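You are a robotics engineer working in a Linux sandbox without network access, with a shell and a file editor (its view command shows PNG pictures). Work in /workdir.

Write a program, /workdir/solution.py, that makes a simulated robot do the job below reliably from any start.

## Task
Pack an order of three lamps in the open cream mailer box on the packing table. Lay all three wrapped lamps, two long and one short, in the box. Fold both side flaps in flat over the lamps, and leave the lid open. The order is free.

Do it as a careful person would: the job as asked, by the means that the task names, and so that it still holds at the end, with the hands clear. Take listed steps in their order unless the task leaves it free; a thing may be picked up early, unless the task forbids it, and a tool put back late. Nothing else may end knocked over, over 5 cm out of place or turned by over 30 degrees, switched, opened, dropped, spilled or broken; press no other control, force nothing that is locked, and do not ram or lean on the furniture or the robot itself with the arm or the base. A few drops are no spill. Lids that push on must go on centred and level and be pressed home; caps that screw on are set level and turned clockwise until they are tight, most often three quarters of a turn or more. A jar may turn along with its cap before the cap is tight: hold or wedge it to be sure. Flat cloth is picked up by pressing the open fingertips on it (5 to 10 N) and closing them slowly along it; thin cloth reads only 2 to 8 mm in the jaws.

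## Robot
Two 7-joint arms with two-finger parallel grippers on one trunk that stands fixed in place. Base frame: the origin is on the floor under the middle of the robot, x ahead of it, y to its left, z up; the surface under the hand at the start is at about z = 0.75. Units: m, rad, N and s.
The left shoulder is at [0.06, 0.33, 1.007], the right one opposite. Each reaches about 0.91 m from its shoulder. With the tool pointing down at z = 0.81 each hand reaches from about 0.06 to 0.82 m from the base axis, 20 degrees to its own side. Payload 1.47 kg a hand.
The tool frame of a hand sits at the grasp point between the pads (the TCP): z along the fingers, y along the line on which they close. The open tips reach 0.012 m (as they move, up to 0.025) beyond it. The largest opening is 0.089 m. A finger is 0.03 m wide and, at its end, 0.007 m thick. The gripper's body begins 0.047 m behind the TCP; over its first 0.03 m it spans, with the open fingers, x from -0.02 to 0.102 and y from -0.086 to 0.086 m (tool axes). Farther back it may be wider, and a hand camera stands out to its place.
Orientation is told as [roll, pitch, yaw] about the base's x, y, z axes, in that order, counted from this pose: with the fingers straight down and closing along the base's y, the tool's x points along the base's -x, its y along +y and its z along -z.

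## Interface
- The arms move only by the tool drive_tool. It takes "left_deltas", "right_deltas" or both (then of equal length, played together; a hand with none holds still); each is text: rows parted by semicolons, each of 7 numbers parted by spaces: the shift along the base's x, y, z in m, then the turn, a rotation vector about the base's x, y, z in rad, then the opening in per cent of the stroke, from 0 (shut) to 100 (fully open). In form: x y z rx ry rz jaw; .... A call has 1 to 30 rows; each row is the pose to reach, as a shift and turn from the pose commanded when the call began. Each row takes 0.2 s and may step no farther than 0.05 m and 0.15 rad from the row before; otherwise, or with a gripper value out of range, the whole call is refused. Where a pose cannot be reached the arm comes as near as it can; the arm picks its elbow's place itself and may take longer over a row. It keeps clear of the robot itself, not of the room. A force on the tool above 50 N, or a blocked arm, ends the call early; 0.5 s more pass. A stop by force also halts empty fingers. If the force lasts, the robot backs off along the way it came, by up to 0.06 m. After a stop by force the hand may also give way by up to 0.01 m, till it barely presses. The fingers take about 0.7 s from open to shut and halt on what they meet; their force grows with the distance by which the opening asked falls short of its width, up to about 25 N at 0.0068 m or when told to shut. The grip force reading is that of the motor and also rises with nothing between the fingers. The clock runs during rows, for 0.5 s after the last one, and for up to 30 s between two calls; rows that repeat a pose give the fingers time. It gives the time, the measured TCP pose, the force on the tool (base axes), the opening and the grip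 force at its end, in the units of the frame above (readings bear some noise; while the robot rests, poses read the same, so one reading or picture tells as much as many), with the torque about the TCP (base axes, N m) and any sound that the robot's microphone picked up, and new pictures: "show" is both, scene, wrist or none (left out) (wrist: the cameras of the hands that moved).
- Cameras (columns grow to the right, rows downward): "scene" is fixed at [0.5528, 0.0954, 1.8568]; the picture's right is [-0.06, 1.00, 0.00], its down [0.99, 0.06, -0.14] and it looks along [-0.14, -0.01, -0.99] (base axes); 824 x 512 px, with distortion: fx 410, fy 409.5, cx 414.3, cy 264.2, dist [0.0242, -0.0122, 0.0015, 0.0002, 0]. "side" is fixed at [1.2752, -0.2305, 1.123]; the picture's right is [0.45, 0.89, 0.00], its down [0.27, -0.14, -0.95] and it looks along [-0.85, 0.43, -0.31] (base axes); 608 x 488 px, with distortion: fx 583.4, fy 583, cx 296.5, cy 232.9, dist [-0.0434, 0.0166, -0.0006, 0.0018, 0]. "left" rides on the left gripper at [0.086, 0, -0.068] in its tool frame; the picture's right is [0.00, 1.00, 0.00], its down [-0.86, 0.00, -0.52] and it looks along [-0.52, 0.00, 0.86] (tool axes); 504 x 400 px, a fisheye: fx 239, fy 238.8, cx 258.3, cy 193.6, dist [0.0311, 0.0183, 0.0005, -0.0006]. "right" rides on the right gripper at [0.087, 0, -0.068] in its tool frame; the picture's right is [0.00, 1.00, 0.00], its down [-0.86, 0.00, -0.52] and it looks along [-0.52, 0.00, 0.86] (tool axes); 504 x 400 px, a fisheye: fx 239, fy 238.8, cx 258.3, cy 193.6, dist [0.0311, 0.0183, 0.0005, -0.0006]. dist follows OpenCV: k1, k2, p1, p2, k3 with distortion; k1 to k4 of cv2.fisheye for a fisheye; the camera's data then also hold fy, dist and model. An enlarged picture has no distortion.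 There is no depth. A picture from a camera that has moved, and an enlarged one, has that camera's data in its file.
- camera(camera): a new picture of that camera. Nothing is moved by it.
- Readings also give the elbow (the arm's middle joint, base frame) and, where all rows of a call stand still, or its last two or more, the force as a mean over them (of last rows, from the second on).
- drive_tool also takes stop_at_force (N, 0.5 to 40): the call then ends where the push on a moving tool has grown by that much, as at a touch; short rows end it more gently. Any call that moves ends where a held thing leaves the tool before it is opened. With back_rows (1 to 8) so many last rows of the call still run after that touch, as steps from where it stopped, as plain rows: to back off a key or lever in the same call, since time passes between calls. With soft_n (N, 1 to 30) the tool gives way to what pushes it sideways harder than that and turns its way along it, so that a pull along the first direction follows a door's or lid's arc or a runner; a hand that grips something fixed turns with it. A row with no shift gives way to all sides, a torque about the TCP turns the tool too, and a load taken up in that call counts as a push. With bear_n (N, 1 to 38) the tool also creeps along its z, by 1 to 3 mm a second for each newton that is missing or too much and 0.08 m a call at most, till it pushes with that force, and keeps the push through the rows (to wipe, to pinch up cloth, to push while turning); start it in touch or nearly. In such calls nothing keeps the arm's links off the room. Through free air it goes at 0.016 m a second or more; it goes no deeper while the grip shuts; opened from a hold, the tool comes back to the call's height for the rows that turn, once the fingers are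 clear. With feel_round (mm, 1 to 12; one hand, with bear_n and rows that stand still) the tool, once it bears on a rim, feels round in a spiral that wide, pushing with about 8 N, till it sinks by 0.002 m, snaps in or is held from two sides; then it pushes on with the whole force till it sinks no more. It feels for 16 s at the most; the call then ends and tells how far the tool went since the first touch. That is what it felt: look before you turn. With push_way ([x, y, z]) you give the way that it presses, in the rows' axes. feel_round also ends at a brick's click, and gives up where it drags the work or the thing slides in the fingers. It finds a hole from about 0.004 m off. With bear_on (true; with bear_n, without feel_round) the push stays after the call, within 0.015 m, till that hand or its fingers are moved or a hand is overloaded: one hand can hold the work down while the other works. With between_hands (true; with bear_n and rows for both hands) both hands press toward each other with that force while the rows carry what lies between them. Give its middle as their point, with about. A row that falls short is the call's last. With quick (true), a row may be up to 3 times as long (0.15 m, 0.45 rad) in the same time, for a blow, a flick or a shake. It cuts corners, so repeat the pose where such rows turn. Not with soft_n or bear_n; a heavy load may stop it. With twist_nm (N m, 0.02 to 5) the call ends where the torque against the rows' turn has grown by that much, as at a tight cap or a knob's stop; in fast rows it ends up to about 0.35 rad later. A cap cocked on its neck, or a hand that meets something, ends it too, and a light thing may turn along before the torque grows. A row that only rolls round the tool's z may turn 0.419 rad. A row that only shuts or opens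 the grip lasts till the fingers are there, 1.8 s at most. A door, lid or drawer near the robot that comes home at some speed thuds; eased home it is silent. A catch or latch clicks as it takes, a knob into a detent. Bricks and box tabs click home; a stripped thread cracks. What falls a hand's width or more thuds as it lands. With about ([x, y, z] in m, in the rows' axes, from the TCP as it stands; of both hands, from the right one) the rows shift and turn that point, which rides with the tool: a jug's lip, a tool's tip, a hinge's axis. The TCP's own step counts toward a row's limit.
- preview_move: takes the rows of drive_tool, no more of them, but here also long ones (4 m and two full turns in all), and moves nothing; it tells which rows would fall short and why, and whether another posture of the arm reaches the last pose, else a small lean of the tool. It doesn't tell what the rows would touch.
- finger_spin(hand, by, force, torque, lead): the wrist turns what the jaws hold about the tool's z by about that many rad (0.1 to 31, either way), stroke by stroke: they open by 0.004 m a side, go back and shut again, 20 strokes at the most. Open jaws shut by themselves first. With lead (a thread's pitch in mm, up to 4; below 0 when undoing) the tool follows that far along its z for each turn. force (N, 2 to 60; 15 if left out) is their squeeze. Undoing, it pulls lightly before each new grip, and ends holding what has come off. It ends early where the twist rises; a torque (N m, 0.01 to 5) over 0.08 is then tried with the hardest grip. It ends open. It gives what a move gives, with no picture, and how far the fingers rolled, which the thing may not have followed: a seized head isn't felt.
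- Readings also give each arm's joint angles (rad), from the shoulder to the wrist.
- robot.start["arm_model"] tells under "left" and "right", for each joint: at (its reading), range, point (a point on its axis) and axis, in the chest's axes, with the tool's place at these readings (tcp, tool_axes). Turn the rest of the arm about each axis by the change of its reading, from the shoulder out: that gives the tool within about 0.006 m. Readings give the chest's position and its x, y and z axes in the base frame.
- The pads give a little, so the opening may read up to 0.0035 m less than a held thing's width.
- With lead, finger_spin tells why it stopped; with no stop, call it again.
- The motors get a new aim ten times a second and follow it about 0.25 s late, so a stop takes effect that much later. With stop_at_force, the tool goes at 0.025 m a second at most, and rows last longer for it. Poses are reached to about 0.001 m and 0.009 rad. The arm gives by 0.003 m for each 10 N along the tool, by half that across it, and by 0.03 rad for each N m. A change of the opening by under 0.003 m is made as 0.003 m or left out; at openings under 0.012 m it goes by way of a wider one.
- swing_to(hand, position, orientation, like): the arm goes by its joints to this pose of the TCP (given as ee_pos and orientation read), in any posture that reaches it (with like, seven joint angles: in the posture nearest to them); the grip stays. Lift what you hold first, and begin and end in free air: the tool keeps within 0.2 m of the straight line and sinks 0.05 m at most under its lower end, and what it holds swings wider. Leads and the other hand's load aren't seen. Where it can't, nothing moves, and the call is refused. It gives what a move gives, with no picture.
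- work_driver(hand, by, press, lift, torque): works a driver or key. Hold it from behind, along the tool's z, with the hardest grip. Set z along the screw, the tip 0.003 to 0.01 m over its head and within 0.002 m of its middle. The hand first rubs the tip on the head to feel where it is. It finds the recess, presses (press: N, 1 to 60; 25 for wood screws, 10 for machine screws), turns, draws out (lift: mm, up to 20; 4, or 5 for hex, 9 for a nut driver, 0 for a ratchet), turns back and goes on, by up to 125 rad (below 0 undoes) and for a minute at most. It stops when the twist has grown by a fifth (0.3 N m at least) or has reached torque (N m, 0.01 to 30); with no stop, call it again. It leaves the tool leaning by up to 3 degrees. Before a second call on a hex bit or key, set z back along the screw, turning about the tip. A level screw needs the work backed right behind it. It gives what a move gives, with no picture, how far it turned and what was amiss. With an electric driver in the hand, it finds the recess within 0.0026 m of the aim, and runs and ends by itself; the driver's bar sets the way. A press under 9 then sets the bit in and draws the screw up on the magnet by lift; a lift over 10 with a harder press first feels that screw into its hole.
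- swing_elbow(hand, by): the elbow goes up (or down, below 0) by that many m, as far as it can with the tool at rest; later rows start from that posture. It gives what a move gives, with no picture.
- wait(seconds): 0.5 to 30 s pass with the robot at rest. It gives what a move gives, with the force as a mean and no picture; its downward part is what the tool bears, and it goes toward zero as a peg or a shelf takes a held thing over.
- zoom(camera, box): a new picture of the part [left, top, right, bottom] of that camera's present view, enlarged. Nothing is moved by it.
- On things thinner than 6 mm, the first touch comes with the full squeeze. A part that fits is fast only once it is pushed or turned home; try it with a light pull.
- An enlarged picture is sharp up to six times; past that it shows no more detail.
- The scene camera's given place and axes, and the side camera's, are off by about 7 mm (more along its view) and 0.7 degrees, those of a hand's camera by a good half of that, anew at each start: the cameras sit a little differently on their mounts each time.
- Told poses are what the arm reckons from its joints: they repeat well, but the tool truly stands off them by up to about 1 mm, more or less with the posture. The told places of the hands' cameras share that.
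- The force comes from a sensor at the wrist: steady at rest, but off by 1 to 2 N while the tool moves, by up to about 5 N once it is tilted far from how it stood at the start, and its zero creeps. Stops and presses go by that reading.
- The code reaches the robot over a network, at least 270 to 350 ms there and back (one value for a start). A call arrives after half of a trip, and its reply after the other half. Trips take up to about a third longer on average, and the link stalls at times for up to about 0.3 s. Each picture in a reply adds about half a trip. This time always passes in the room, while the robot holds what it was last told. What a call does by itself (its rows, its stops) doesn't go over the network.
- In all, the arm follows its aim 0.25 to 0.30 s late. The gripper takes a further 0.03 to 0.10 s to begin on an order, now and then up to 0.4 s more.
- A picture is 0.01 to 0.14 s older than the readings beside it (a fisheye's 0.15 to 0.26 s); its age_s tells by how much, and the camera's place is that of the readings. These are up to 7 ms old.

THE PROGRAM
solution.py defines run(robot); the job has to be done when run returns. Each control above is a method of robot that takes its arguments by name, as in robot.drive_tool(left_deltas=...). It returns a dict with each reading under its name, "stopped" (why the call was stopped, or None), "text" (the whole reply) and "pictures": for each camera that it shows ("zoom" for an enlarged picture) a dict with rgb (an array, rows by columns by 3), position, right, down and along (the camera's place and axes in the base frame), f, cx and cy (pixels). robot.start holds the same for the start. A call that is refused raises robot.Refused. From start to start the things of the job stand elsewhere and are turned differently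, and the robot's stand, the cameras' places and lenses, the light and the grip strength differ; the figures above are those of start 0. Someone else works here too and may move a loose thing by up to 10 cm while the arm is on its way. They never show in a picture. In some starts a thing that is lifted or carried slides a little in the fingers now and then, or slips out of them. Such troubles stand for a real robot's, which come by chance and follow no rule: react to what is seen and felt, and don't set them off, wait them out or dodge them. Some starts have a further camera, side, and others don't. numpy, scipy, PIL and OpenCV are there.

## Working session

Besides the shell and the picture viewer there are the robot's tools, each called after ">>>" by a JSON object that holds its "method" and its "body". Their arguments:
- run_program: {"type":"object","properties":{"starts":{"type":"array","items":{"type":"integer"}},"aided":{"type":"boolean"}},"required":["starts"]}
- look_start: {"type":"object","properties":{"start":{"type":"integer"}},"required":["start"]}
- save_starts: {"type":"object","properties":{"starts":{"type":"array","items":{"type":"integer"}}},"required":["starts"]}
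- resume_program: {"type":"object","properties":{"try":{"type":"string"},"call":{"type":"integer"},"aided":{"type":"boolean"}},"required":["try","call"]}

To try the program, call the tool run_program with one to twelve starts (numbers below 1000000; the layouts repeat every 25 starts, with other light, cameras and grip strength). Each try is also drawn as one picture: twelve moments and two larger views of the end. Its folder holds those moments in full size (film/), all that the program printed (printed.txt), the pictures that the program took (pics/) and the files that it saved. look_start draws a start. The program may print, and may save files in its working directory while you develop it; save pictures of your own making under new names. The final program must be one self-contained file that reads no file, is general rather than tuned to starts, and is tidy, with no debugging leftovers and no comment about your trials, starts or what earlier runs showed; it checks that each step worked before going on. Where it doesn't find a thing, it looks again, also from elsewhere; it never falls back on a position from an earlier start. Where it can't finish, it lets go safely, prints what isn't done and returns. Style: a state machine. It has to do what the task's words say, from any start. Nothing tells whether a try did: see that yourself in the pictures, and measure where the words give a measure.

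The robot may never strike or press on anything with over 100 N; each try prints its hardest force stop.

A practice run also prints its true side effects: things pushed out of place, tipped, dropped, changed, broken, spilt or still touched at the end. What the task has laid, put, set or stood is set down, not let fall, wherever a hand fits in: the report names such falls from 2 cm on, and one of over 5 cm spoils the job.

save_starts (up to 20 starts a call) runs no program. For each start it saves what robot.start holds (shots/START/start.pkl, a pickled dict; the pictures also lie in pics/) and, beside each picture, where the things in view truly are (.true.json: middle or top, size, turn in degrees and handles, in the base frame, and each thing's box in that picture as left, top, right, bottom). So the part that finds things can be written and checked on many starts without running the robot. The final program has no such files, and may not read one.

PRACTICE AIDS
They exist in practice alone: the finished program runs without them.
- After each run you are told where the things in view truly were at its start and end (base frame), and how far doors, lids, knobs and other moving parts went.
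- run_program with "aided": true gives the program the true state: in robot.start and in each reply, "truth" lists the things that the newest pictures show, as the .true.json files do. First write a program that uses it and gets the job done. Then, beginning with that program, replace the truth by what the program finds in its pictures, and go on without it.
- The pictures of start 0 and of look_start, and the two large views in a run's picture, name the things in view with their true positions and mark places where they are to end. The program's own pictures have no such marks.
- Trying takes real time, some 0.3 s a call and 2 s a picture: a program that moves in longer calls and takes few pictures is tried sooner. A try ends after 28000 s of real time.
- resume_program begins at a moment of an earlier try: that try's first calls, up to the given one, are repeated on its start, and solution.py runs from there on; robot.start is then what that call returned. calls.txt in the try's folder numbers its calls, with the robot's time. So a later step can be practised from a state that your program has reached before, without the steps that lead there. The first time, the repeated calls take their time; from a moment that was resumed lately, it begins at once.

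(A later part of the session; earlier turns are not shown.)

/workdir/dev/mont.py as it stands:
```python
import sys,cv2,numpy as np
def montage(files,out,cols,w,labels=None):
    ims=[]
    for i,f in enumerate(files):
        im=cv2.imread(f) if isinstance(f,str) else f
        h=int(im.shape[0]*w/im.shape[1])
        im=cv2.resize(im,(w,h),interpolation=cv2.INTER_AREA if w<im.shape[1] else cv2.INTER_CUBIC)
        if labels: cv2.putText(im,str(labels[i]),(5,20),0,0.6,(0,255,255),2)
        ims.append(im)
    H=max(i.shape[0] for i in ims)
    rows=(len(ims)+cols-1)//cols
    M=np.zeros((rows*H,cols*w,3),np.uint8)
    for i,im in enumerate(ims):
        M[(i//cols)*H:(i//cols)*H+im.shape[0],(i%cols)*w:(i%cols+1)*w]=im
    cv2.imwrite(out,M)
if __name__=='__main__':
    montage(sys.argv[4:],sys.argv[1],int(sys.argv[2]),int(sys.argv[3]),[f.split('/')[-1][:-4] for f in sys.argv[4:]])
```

View /workdir/dev/m1.png

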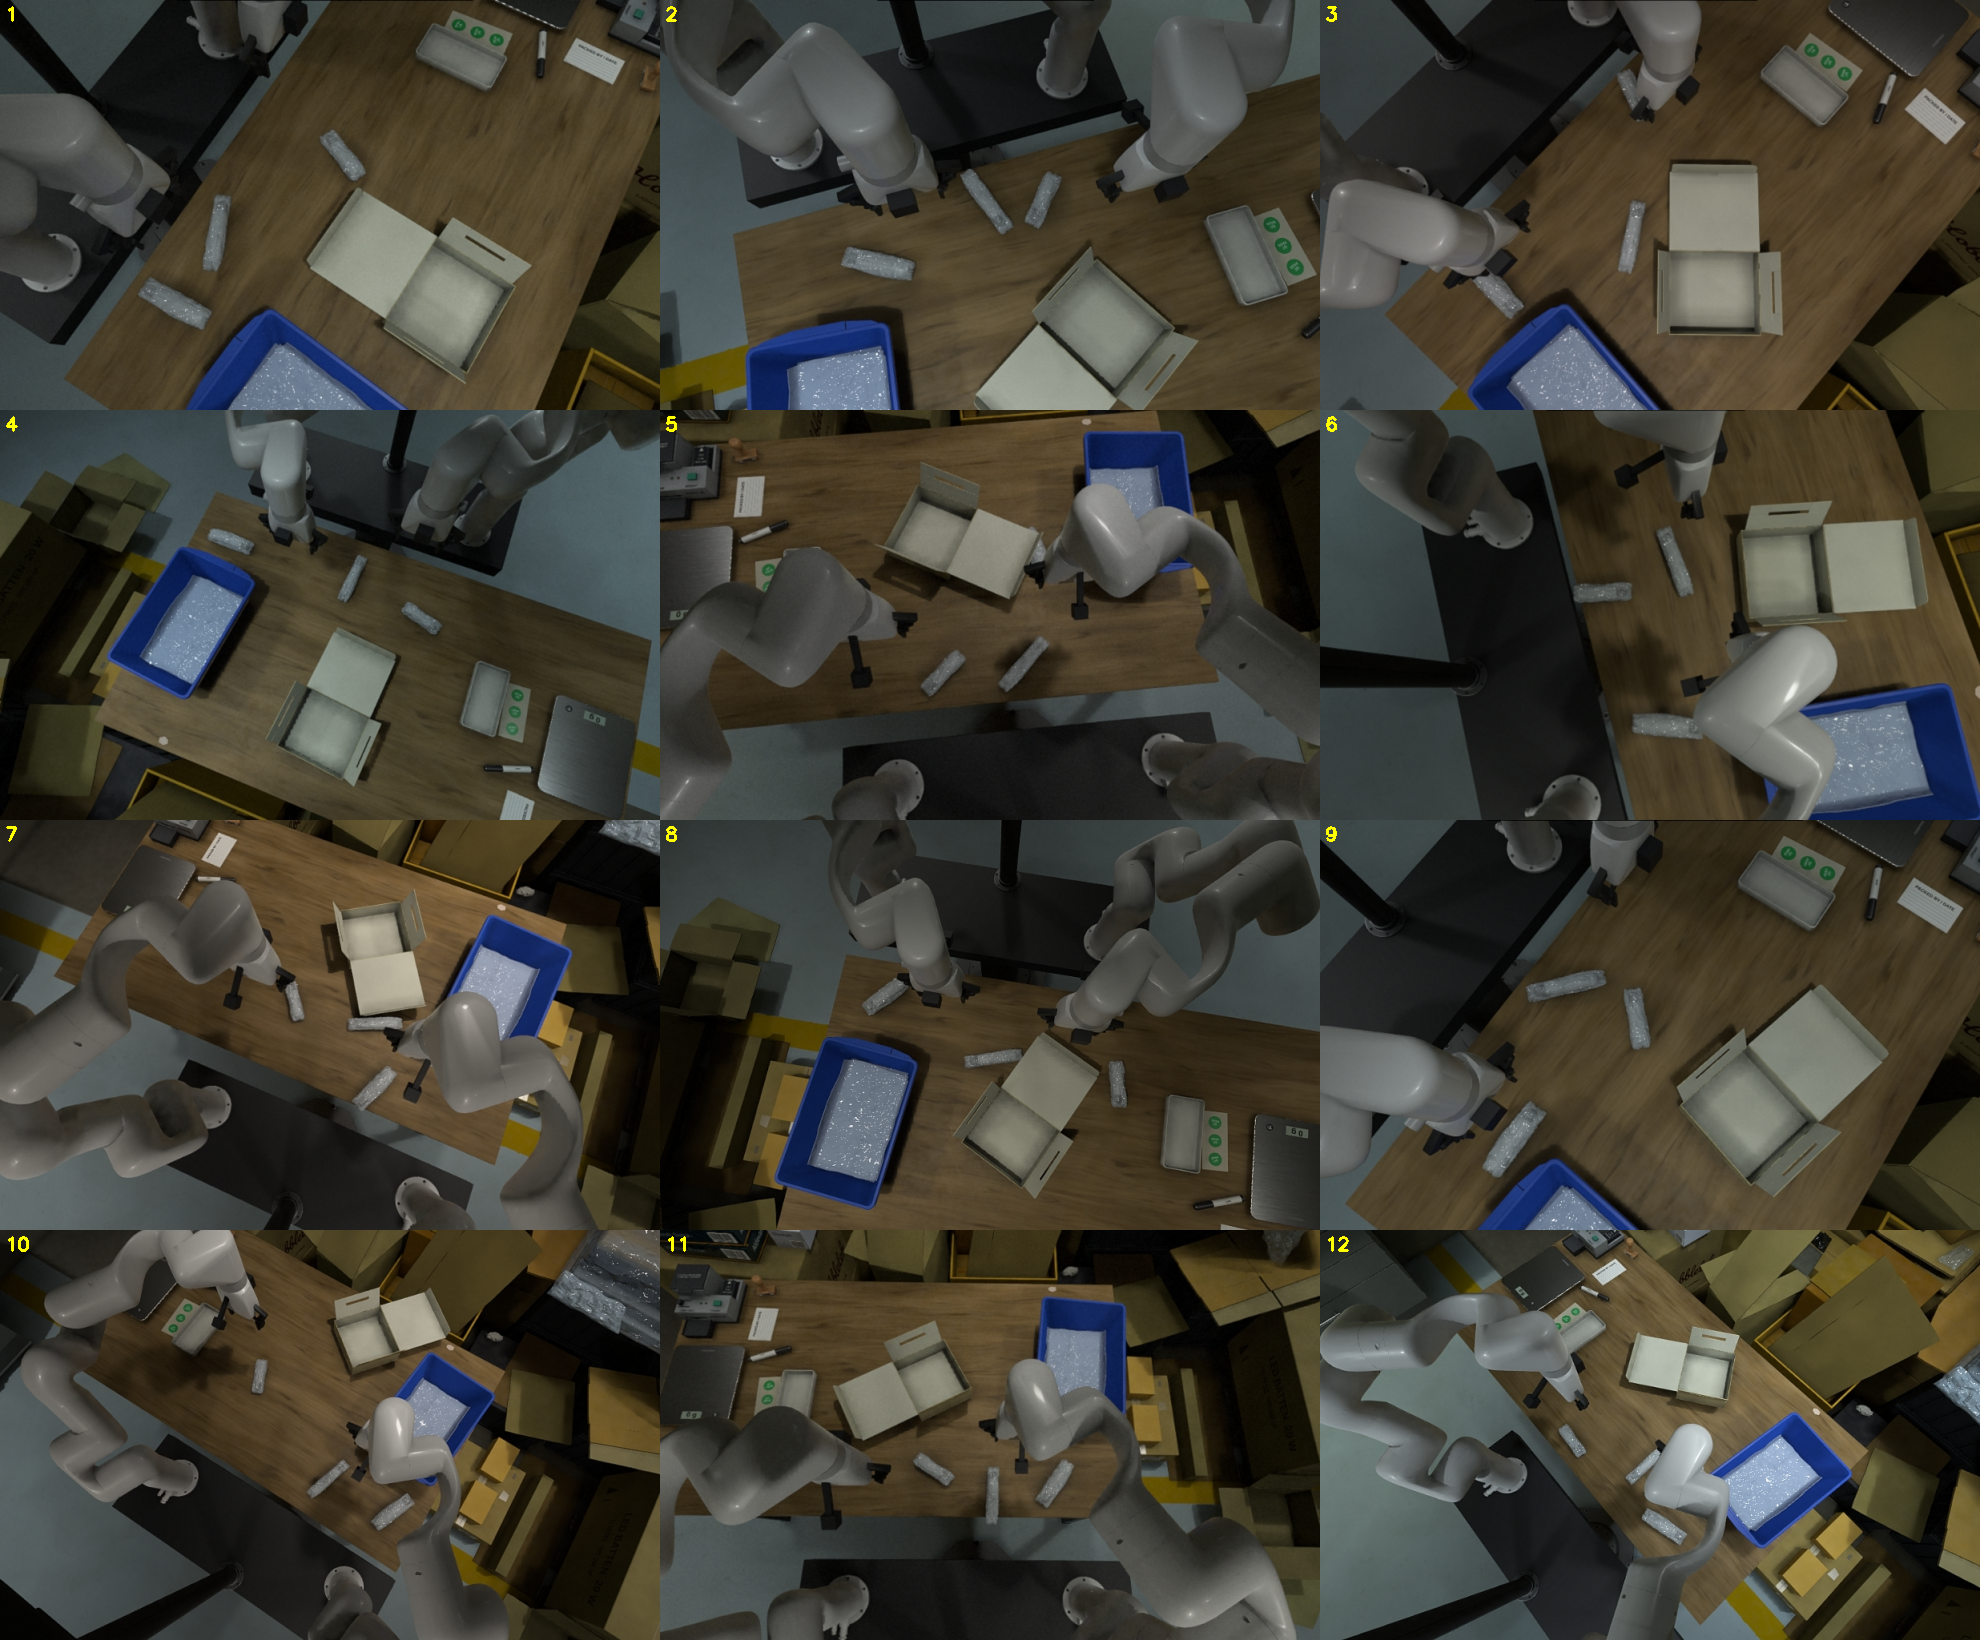

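View /workdir/dev/m2.png

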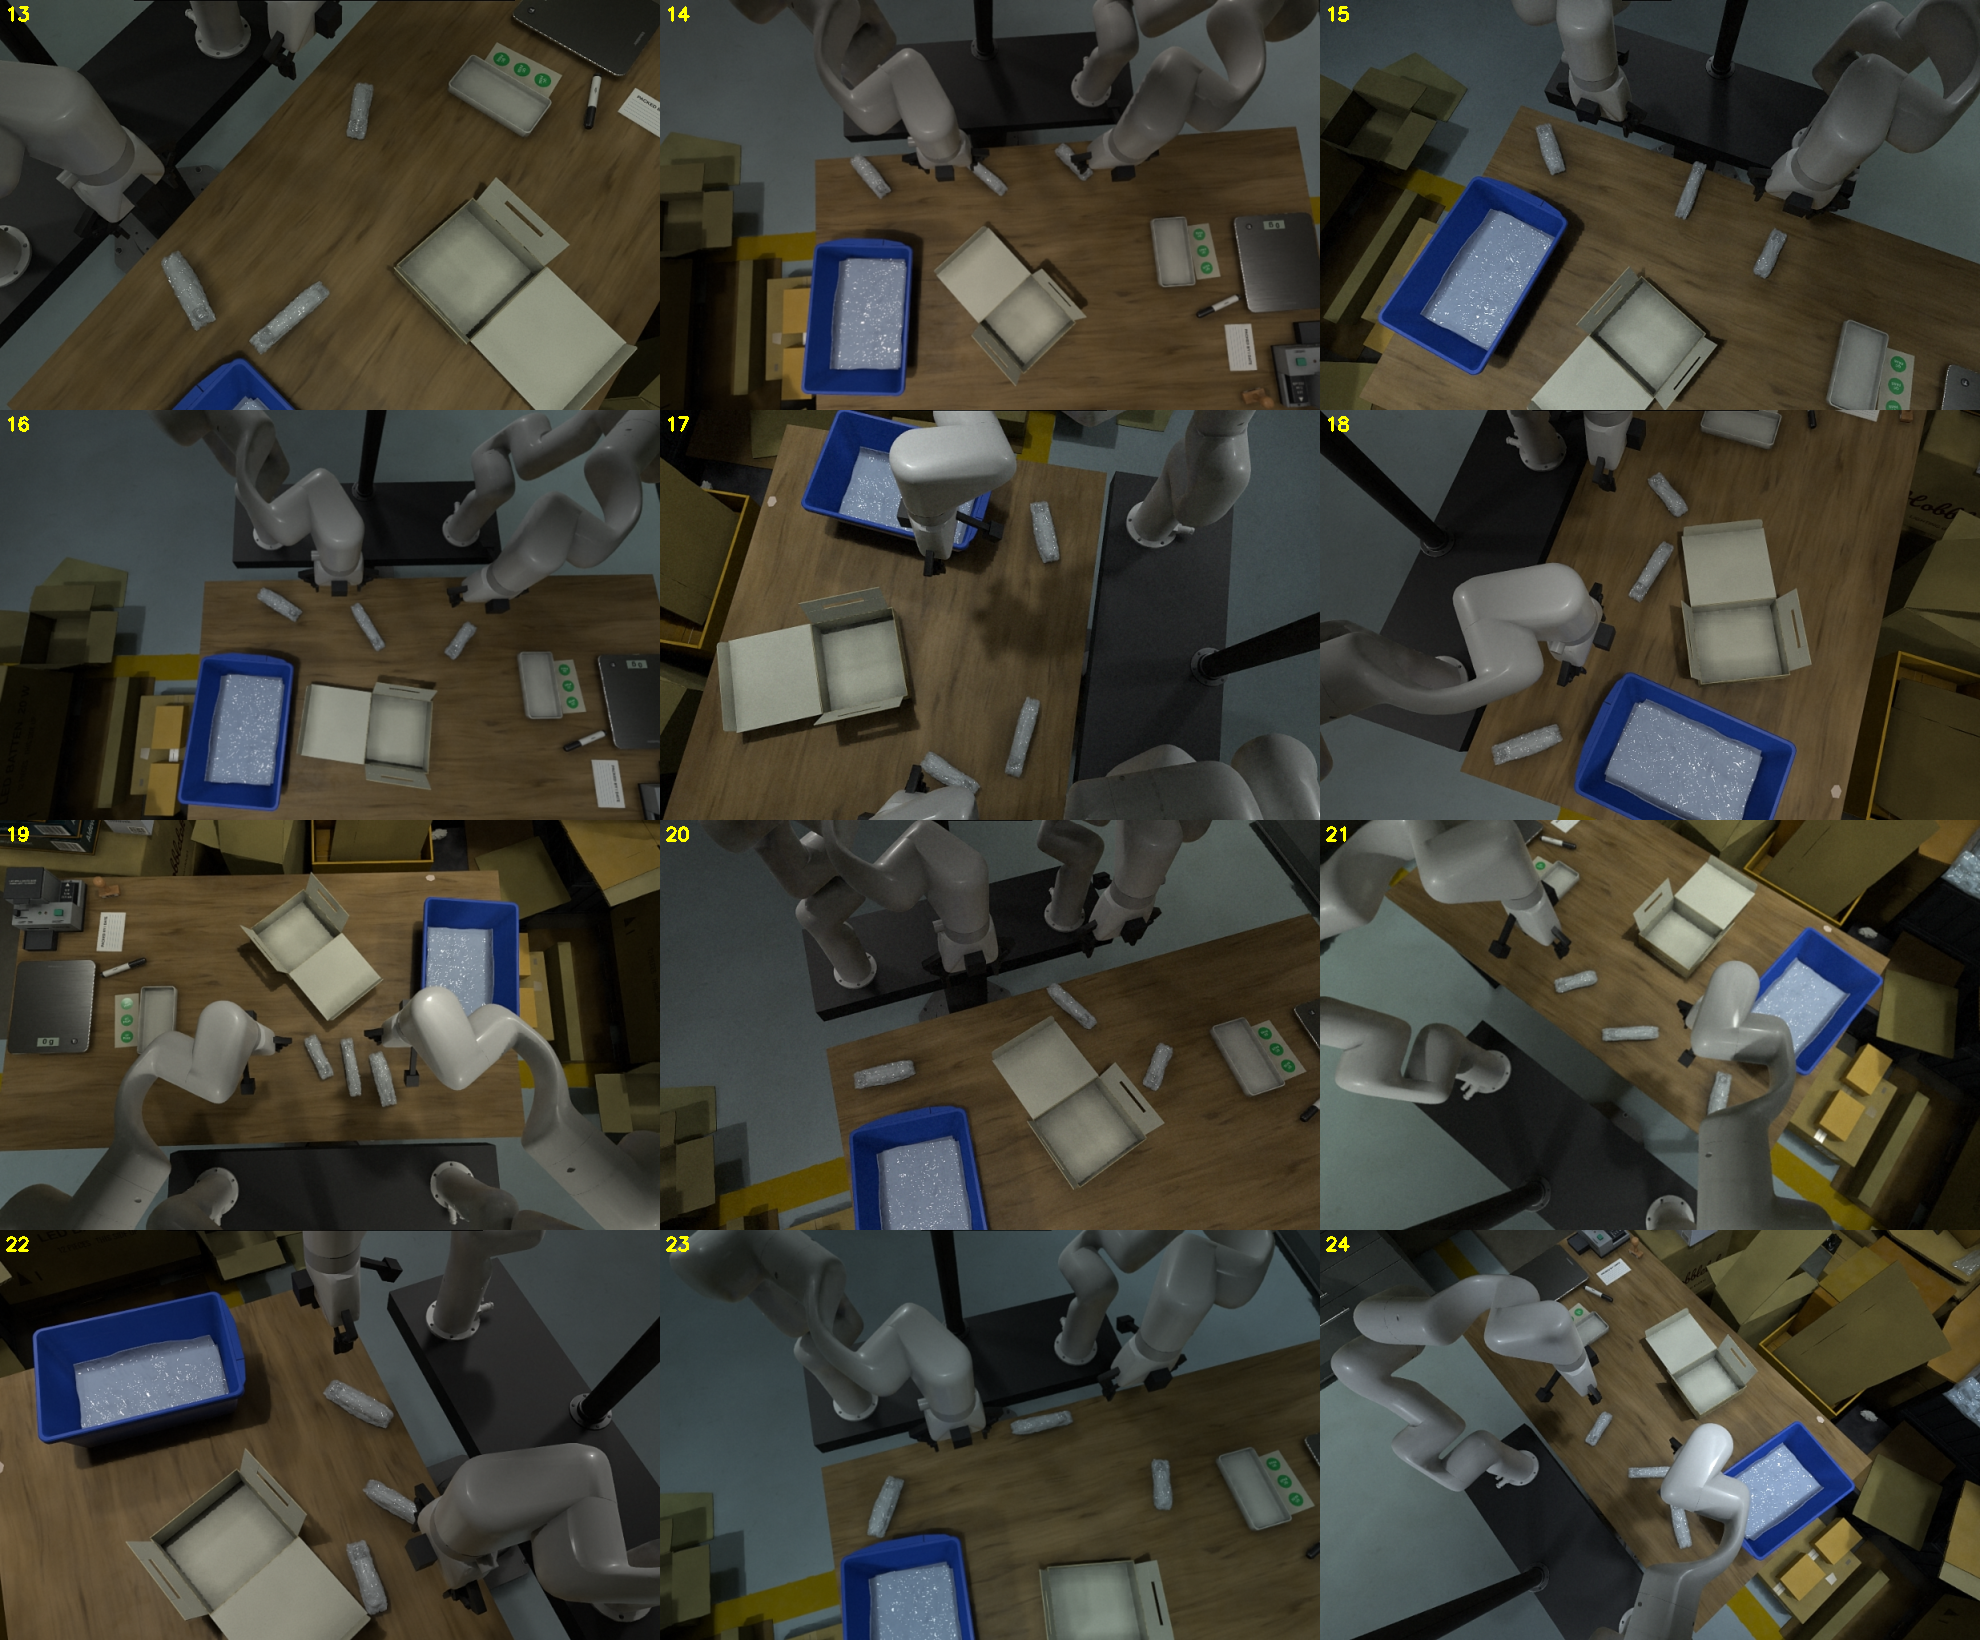

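View /workdir/dev/m3.png

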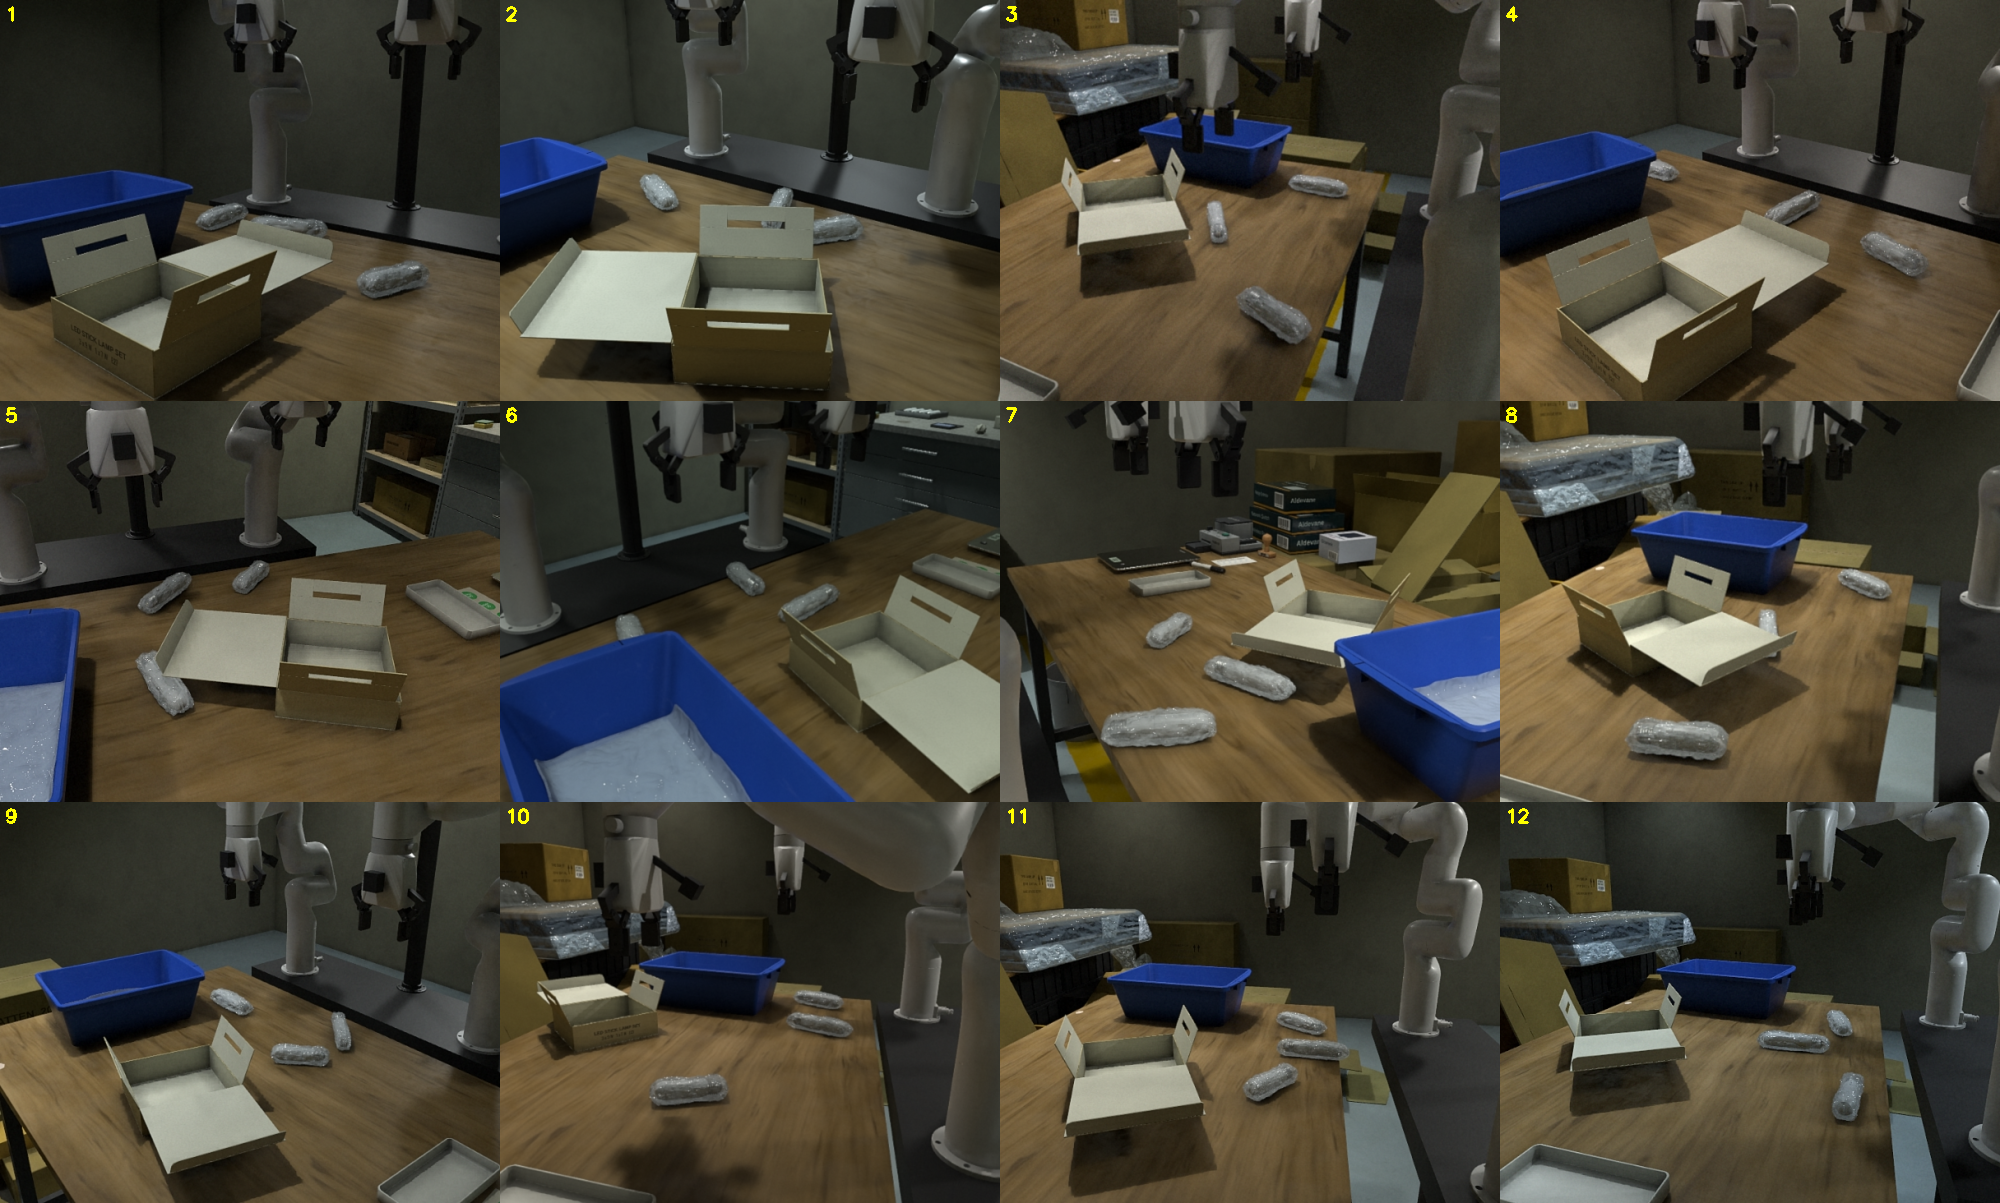

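```bash
cd /workdir && cat > dev/truth.py <<'E'
import json,pickle,glob,os
import numpy as np
def things(s):
    out={}
    lamps={}
    for f in glob.glob(f'/workdir/shots/{s}/pics/*.true.json'):
        for t in json.load(open(f))['things']:
            if 'lamp' in t['name']: lamps[tuple(t['size'])]=t
            elif t['name']=='mailer box' and 'top' in t: out['floor']=t
            else: out[t['name']]=t
    out['lamps']=[lamps[k] for k in sorted(lamps,key=lambda k:-k[1])]
    return out
def boxpose(T):
    a=np.array(T['mailer box right flap']['pivot']);b=np.array(T['mailer box left flap']['pivot'])
    c=(a+b)/2
    d=a-b
    return c[0],c[1],np.arctan2(d[1],d[0])
if __name__=='__main__':
  for s in range(25):
    T=things(s)
    x,y,th=boxpose(T)
    R=np.array([[np.cos(th),np.sin(th),0],[-np.sin(th),np.cos(th),0],[0,0,1]])
    loc=lambda p: (R@(np.array(p)-[x,y,0.75])).round(4).tolist()
    print(s,round(x,3),round(y,3),round(np.degrees(th),1),T.get('mailer box',{}).get('yaw'),'bin',T['blue bin']['centre'],T['blue bin']['yaw'], 'dL %.3f dR %.3f'%(np.hypot(x-.06,y-.33),np.hypot(x-.06,y+.33)), T.get('white weighing tray',{}).get('centre'))
    if s<3:
        for k in T:
            if 'mailer' in k and 'pivot' in T[k]: print('    ',k,loc(T[k]['centre']),loc(T[k]['handles'][0]),loc(T[k]['pivot']))
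  names={}
  for s in range(25):
    for k,t in things(s).items():
        if k!='lamps': names[k]=t
  for k,t in names.items(): print(k,t.get('centre'),t.get('size'),t.get('foot_top_z'))
E
python3 dev/truth.py
```

```text
0 0.751 0.201 -163.2 -163.0 bin [0.65, -0.332, 0.815] -96.0 dL 0.703 dR 0.871 [0.545, 0.558, 0.762]
     mailer box right flap [0.1125, 0.0026, 0.093] [0.1246, 0.001, 0.124] [0.1003, 0.0, 0.058]
     mailer box left flap [-0.1124, 0.0016, 0.093] [-0.1246, -0.001, 0.124] [-0.1003, -0.0, 0.058]
     mailer box tuck flap [-0.0021, 0.2733, 0.074] [-0.0009, 0.2771, 0.08] [-0.0016, 0.2679, 0.06]
     mailer box lid [-0.001, 0.18, 0.06] [-0.0017, 0.2606, 0.058] [-0.0007, 0.0911, 0.061]Traceback (most recent call last):
  File "/workdir/dev/truth.py", line 24, in <module>
    print(s,round(x,3),round(y,3),round(np.degrees(th),1),T.get('mailer box',{}).get('yaw'),'bin',T['blue bin']['centre'],T['blue bin']['yaw'], 'dL %.3f dR %.3f'%(np.hypot(x-.06,y-.33),np.hypot(x-.06,y+.33)), T.get('white weighing tray',{}).get('centre'))
                                                                                                  ~^^^^^^^^^^^^
KeyError: 'blue bin'
```

>>> {"method": "look_start", "body": {"start": 2}}

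```text
clock: 0.0
left_ee_pos: [0.4505, 0.2868, 1.0423]
left_orientation: [0.0, 0.002, 0.0]
left_contact_force: [0.0, 0.0, 0.0]
left_ft_torque: [0.0, 0.0, 0.0]
left_grip_width: 0.0887
left_finger_force: 0.1
left_joint angles: [1.129, -0.471, -0.833, 2.108, -0.349, 1.377, -2.716]
left_elbow: [0.0518, 0.439, 1.2841]
right_ee_pos: [0.3845, -0.0723, 1.0972]
right_orientation: [0.0, 0.0, 0.0]
right_contact_force: [0.0, 0.0, 0.0]
right_ft_torque: [0.0, 0.0, 0.0]
right_grip_width: 0.0887
right_finger_force: 0.0
right_joint angles: [0.668, -0.211, 0.003, 1.892, 0.0, 1.463, -2.47]
right_elbow: [0.0518, -0.3362, 1.3039]
chest position: [-0.0001, 0.0001, 1.0071]
chest axes: [[1.0, -0.0002, 0.0], [0.0002, 1.0, 0.0], [0.0, 0.0, 1.0]]
pictures: runs/003_start2/pics/000_scene.png, runs/003_start2/pics/000_right.png, runs/003_start2/pics/000_left.png, runs/003_start2/pics/000_side.png
```

```bash
cd /workdir && sed -i "s/T\['blue bin'\]\['centre'\],T\['blue bin'\]\['yaw'\]/T.get('blue bin',{}).get('centre'),T.get('blue bin',{}).get('yaw')/" dev/truth.py && python3 dev/truth.py
```

```text
0 0.751 0.201 -163.2 -163.0 bin [0.65, -0.332, 0.815] -96.0 dL 0.703 dR 0.871 [0.545, 0.558, 0.762]
     mailer box right flap [0.1125, 0.0026, 0.093] [0.1246, 0.001, 0.124] [0.1003, 0.0, 0.058]
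     mailer box left flap [-0.1124, 0.0016, 0.093] [-0.1246, -0.001, 0.124] [-0.1003, -0.0, 0.058]
     mailer box tuck flap [-0.0021, 0.2733, 0.074] [-0.0009, 0.2771, 0.08] [-0.0016, 0.2679, 0.06]
     mailer box lid [-0.001, 0.18, 0.06] [-0.0017, 0.2606, 0.058] [-0.0007, 0.0911, 0.061]
1 0.827 0.004 86.0 None bin None None dL 0.833 dR 0.837 None
     mailer box right flap [0.1131, 0.0029, 0.093] [0.1253, -0.0002, 0.124] [0.1002, 0.0, 0.058]
     mailer box left flap [-0.1124, 0.0022, 0.093] [-0.1253, 0.0002, 0.124] [-0.1002, -0.0, 0.058]
     mailer box tuck flap [-0.0001, 0.2737, 0.074] [-0.0003, 0.2767, 0.08] [0.0003, 0.2677, 0.06]
     mailer box lid [0.0004, 0.1805, 0.06] [-0.0002, 0.2606, 0.058] [-0.0004, 0.0912, 0.061]
2 0.654 0.213 -149.6 -150.0 bin None None dL 0.606 dR 0.804 [0.595, 0.558, 0.762]
     mailer box right flap [0.1124, 0.0018, 0.093] [0.1248, -0.0008, 0.124] [0.0997, 0.0, 0.058]
     mailer box left flap [-0.1135, 0.0023, 0.093] [-0.1253, -0.0001, 0.124] [-0.0997, 0.0, 0.058]
     mailer box lid [0.0003, 0.1802, 0.06] [-0.0001, 0.2604, 0.058] [0.0001, 0.091, 0.061]
3 0.755 -0.013 41.3 None bin [0.699, -0.382, 0.815] -96.0 dL 0.775 dR 0.764 None
4 0.853 0.096 84.8 None bin [0.699, -0.382, 0.815] -96.0 dL 0.827 dR 0.900 None
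5 0.706 0.202 150.6 None bin [0.699, -0.332, 0.815] -96.0 dL 0.659 dR 0.837 None
6 0.643 0.035 -101.5 -101.0 bin [0.649, -0.382, 0.815] -96.0 dL 0.653 dR 0.688 None
7 0.764 0.076 122.1 None bin None None dL 0.748 dR 0.813 None
8 0.684 0.136 63.3 63.0 bin None None dL 0.654 dR 0.779 None
9 0.786 0.084 -14.5 None bin [0.699, -0.332, 0.815] -96.0 dL 0.767 dR 0.836 None
10 0.833 0.049 -128.9 None bin [0.649, -0.282, 0.815] -96.0 dL 0.822 dR 0.861 [0.545, 0.608, 0.762]
11 0.713 0.123 28.1 None bin [0.749, -0.332, 0.815] -96.0 dL 0.685 dR 0.795 None
12 0.828 0.137 35.6 None bin [0.699, -0.282, 0.815] -96.0 dL 0.792 dR 0.899 None
13 0.8 0.188 -101.0 None bin None None dL 0.754 dR 0.903 None
14 0.763 0.06 128.5 None bin None None dL 0.753 dR 0.804 None
15 0.703 0.074 -110.5 None bin None None dL 0.692 dR 0.759 None
16 0.726 0.061 171.4 None bin None None dL 0.718 dR 0.772 None
17 0.674 0.125 -68.3 -68.0 bin [0.649, -0.282, 0.815] -96.0 dL 0.647 dR 0.764 [0.545, 0.608, 0.762]
18 0.697 -0.032 24.3 24.0 bin [0.649, -0.332, 0.815] -96.0 dL 0.733 dR 0.703 None
19 0.796 0.095 127.7 128.0 bin [0.649, -0.382, 0.815] -96.0 dL 0.773 dR 0.850 [0.545, 0.508, 0.762]
20 0.704 0.132 105.7 None bin None None dL 0.674 dR 0.793 None
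21 0.751 0.136 -92.3 None bin [0.75, -0.282, 0.815] -96.0 dL 0.718 dR 0.833 None
22 0.704 -0.004 21.2 21.0 bin None None dL 0.725 dR 0.722 None
23 0.752 0.12 -101.0 None bin None None dL 0.723 dR 0.825 None
24 0.767 0.128 -7.8 None bin [0.649, -0.282, 0.815] -96.0 dL 0.735 dR 0.843 None
floor None [0.19, 0.172] None
mailer box right flap [0.879, 0.116, 0.843] None None
mailer box left flap [0.656, 0.146, 0.843] None None
blue bin [0.649, -0.282, 0.815] [0.261, 0.395, 0.13] [0.75, 0.88]
white weighing tray [0.545, 0.508, 0.762] [0.1, 0.2, 0.025] [0.75, 0.775]
large bubble wrap sheet [0.661, -0.284, 0.774] None None
small bubble wrap sheet [0.667, -0.284, 0.765] None None
mailer box tuck flap [0.606, 0.251, 0.824] None None
mailer box [0.704, -0.004, 0.78] [0.2, 0.182, 0.06] [0.75, 0.81]
mailer box lid [0.64, 0.164, 0.81] None None
green pass sticker [0.5, 0.701, 0.751] [0.036, 0.036, 0.0] [0.75, 0.751]
```

```bash
cd /workdir && python3 -c "
import sys; sys.path.insert(0,'dev')
from mont import *
montage([f'shots/{s}/pics/000_side.png' for s in (2,5)]+[f'shots/2/pics/000_left.png','shots/2/pics/000_right.png'],'dev/m3.png',2,900)
"
```

```text
(no output)
```

View /workdir/dev/m3.png

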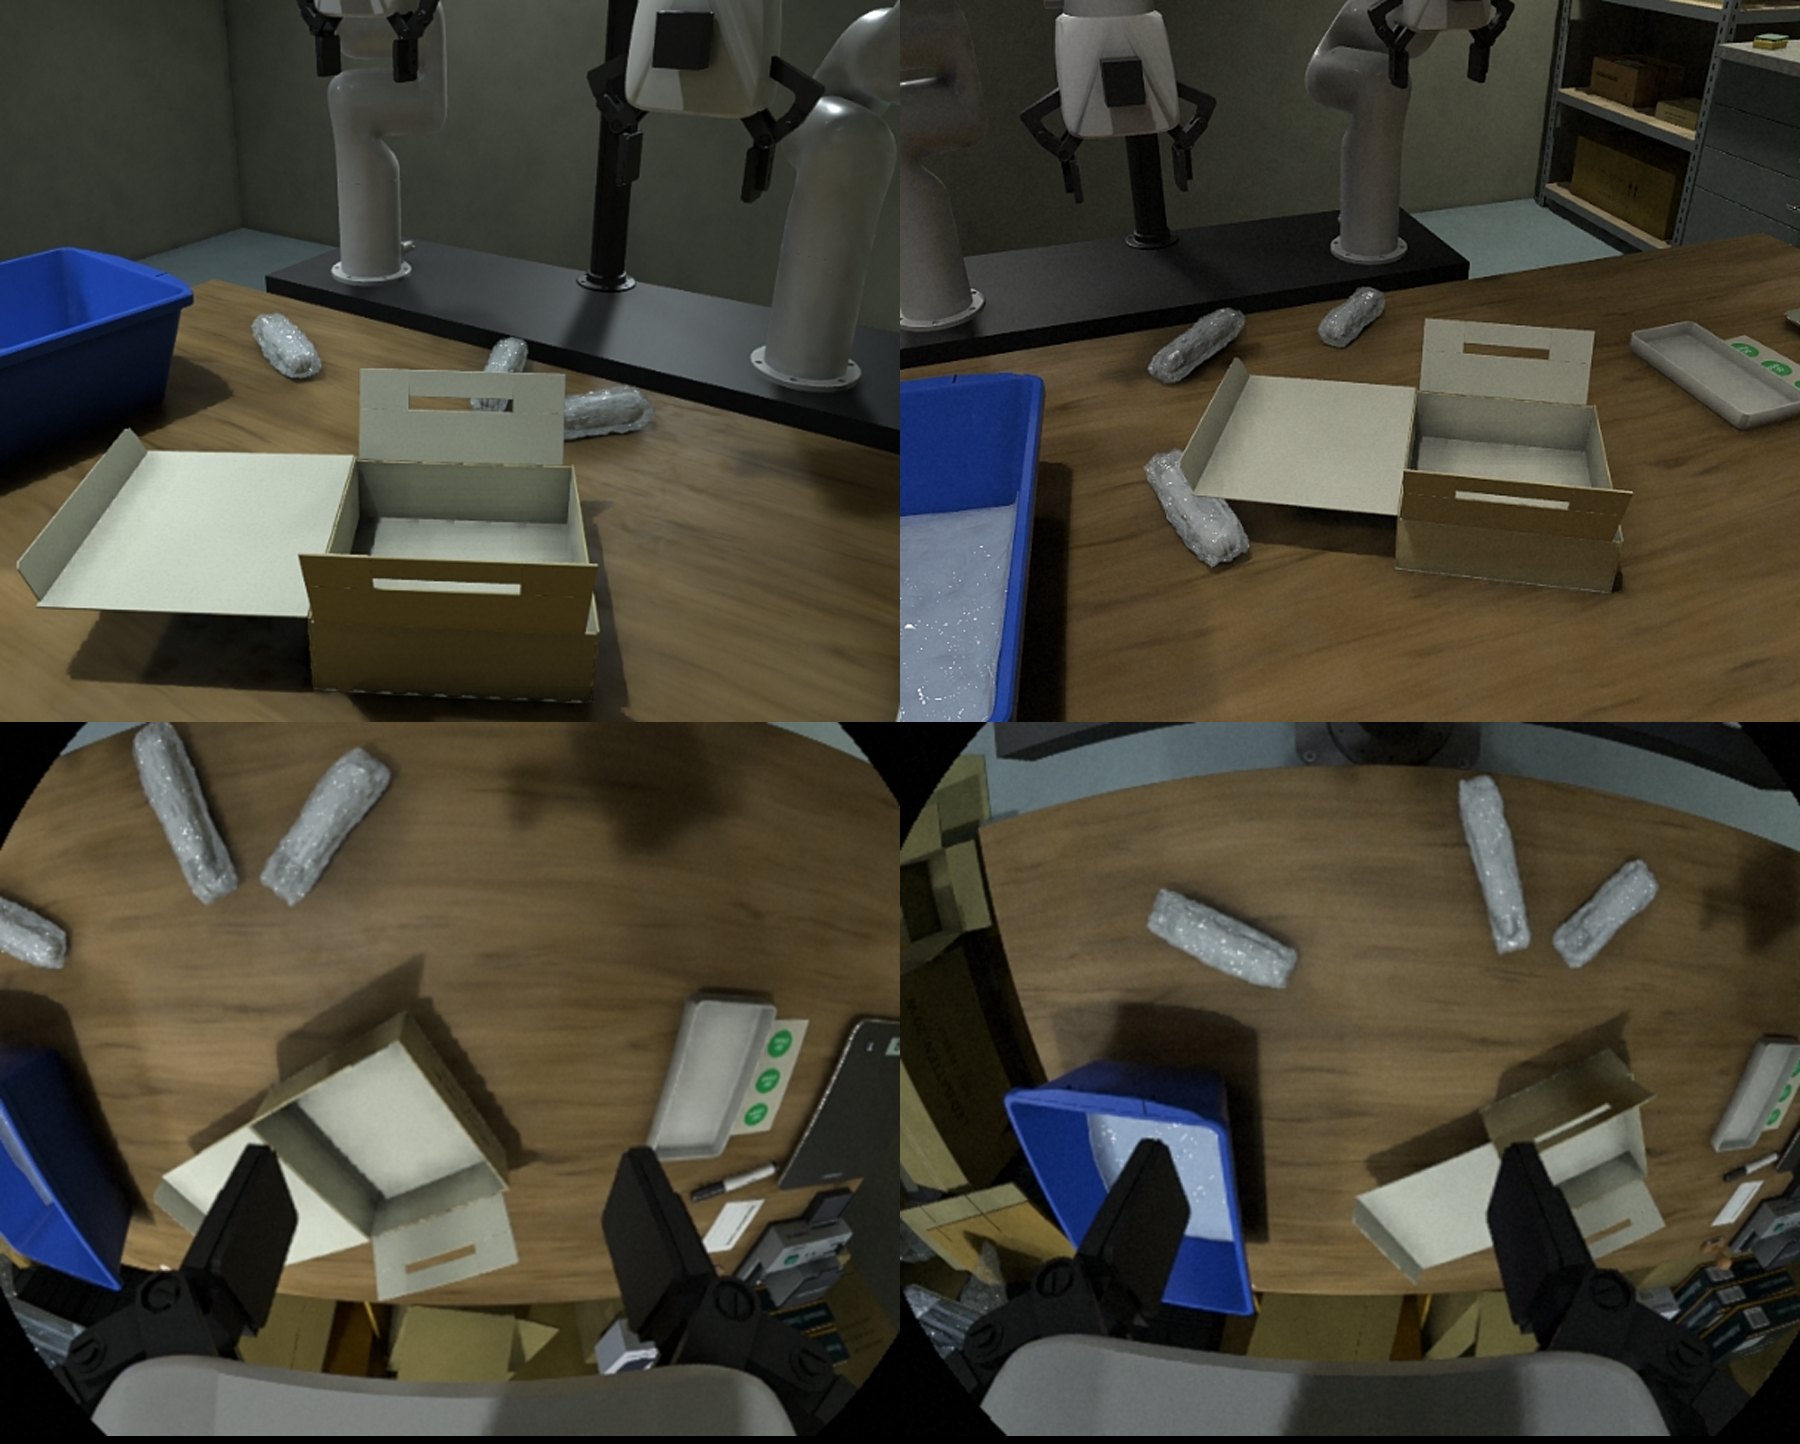

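```bash
cd /workdir && cat > dev/xlib.py <<'E'
import numpy as np, pickle, cv2
from scipy.spatial.transform import Rotation as Rot
R0=np.diag([-1.,1,-1])
def rz(a): return Rot.from_rotvec([0,0,a]).as_matrix()
def rv(v): return Rot.from_rotvec(v).as_matrix()
def tool(yaw,pitch=0,roll=0):
    # yaw: direction of the tool's x (camera side); pitch raises the camera
    return rz(yaw)@rv([roll,0,0])@rv([0,-pitch,0])@np.diag([1.,-1,-1])
class X:
    def __init__(s,robot):
        s.r=robot; s.last=robot.start; s.jaw={h:min(100,robot.start[h+'_grip_width']/0.0887*100) for h in('left','right')}; s.T={}; s.lamps={}; s.note(robot.start); s.n=0
    def note(s,o):
        if 'left_ee_pos' in o or 'right_ee_pos' in o: s.last={**s.last,**o}
        tr=o.get('truth')
        if tr:
            if isinstance(tr,dict): tr=tr.get('things',tr)
            for t in tr:
                if 'lamp' in t['name']: s.lamps[round(max(t['size']),3)]=t
                elif 'top' in t: pass
                else: s.T[t['name']]=t
        return o
    def box(s):
        a=np.array(s.T['mailer box right flap']['pivot']);b=np.array(s.T['mailer box left flap']['pivot'])
        c=(a+b)/2;d=a-b
        return np.array([c[0],c[1],.75]),np.arctan2(d[1],d[0])
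    def pose(s,h):
        return np.array(s.last[h+'_ee_pos']),Rot.from_euler('xyz',s.last[h+'_orientation']).as_matrix()@R0
    def rows(s,h,wps,jaw=None,step=.045,rstep=.14):
        p0,Q0=s.pose(h); p,Q=p0,Q0; out=[]
        if jaw is not None: s.jaw[h]=jaw
        for (p1,Q1) in wps:
            p1=p if p1 is None else np.array(p1,float); Q1=Q if Q1 is None else Q1
            w=Rot.from_matrix(Q1@Q.T).as_rotvec()
            n=max(1,int(np.ceil(max(np.linalg.norm(p1-p)/step,np.linalg.norm(w)/rstep))))
            for i in range(1,n+1):
                out.append(np.r_[p+(p1-p)*i/n-p0,Rot.from_matrix(rv(w*i/n)@Q@Q0.T).as_rotvec(),s.jaw[h]])
            p,Q=p1,Q1
        return ';'.join(' '.join('%.5f'%v for v in r) for r in out)
    def path(s,h,wps,jaw=None,step=.045,rstep=.14,tag='',**k):
        o=s.note(s.r.drive_tool(**{h+'_deltas':s.rows(h,wps,jaw,step,rstep)},**k)); s.say(h,o,tag); return o
    def move(s,h,p=None,Q=None,**k): return s.path(h,[(p,Q)],**k)
    def swing(s,h,p,Q,tag='swing',**k):
        o=s.note(s.r.swing_to(hand=h,position=[float(v) for v in p],orientation=Rot.from_matrix(Q@R0).as_euler('xyz').tolist(),**k)); s.say(h,o,tag); return o
    def say(s,h,o,tag):
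        print(tag,h[0],'t%.1f'%o['clock'],o[h+'_ee_pos'],'F',o[h+'_contact_force'],'w',o[h+'_grip_width'],o[h+'_finger_force'],'q',np.round(o[h+'_joint angles'],2).tolist(),o['stopped'] or '')
    def cam(s,c):
        return s.note(s.r.camera(camera=c))
    def zoomat(s,c,P,half):
        p=s.r.start['pictures'][c] if c in s.r.start.get('pictures',{}) else s.cam(c)['pictures'][c]
        d=np.array(P)-p['position']; z=d@p['along']; u=p['cx']+p['f']*(d@p['right'])/z; v=p['cy']+p['f']*(d@p['down'])/z; r=p['f']*half/z
        H,W=p['rgb'].shape[:2]
        return s.note(s.r.zoom(camera=c,box=[int(max(0,u-r)),int(max(0,v-r*.8)),int(min(W,u+r)),int(min(H,v+r*.8))]))
    def state(s,tag=''):
        c,th=s.box()
        print(tag,'box',c.round(4)[:2],round(np.degrees(th),1),'flaps R/L',s.T['mailer box right flap']['now'],s.T['mailer box left flap']['now'],'lid',s.T.get('mailer box lid',{}).get('now'),[ ((rz(-th)@(np.array(t['centre'])-c)).round(3).tolist(),round(t['yaw']-np.degrees(th)),t['tilt']) for t in s.lamps.values()])
E
cat > dev/e1.py <<'E'
def run(robot):
    x=X(robot); h='left'
    print(type(robot.start['truth']), [m for m in dir(robot) if not m.startswith('_')])
    c,th=x.box(); B=lambda *p: c+rz(th)@np.array(p)
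    x.state()
    L=x.lamps[0.134]; a=np.radians(L['yaw'])+np.pi/2
    if np.cos(a)<0: a+=np.pi
    p=np.array(L['centre']); pit=np.radians(15)
    o=robot.preview_move(left_deltas='0.5 0 0 0 0 0 100'); print(o)
    o=robot.preview_move(left_deltas='0 0 0 0 0 1.5 100;0 0 0 0 0 3 100'); print(o)
    o=robot.preview_move(left_deltas='0 0 0 0 0 -1.5 100;0 0 0 0 0 -3 100'); print(o)
    o=x.swing(h,p+[0,0,.15],tool(a,pit),like=[0,0,0,1.2,0,1.2,0]); print(o['text'])
    o=x.cam('left'); print({k:v for k,v in o.items() if k not in('pictures','truth')})
    x.move(h,p+[0,0,.012],jaw=90)
    o=x.move(h,jaw=0,show='wrist'); print(o['text'])
    x.move(h,p+[0,0,.16],show='wrist')
    o=x.note(robot.wait(seconds=1)); x.say(h,o,'wait')
    ya=th+np.pi
    x.move(h,B(0,-.045,.17),tool(ya,pit),show='wrist')
    x.zoomat('side',B(0,-.045,.19),.11)
    x.move(h,B(0,-.045,.06))
    x.move(h,B(0,-.045,.03),stop_at_force=3,show='wrist')
    x.move(h,jaw=62,show='wrist')
    x.zoomat('side',B(0,0,.08),.15)
    x.move(h,B(0,-.045,.18))
    x.cam('scene'); x.state('placed')
    x.move(h,jaw=0)
    x.zoomat('side',B(0,-.045,.19),.11)
    # near flap (right, +x)
    Q=tool(ya+np.pi/2)
    x.move(h,B(.16,0,.18),Q)
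    x.move(h,B(.16,0,.135))
    for X_,Z in [(.13,.135),(.11,.135),(.09,.135),(.07,.13),(.055,.115),(.045,.10),(.045,.09),(.045,.085),(.045,.08),(.045,.075)]:
        x.move(h,B(X_,0,Z),step=.008,tag=str((X_,Z)))
        x.zoomat('side',B(0.05,0,.08),.15); x.state()
    x.move(h,B(.045,0,.2),step=.02)
    x.zoomat('side',B(0.05,0,.08),.15); x.state('released')
    robot.wait(seconds=10)
    x.cam('scene'); x.state('later')
E
cat dev/xlib.py dev/e1.py > solution.py
```

```text
(no output)
```

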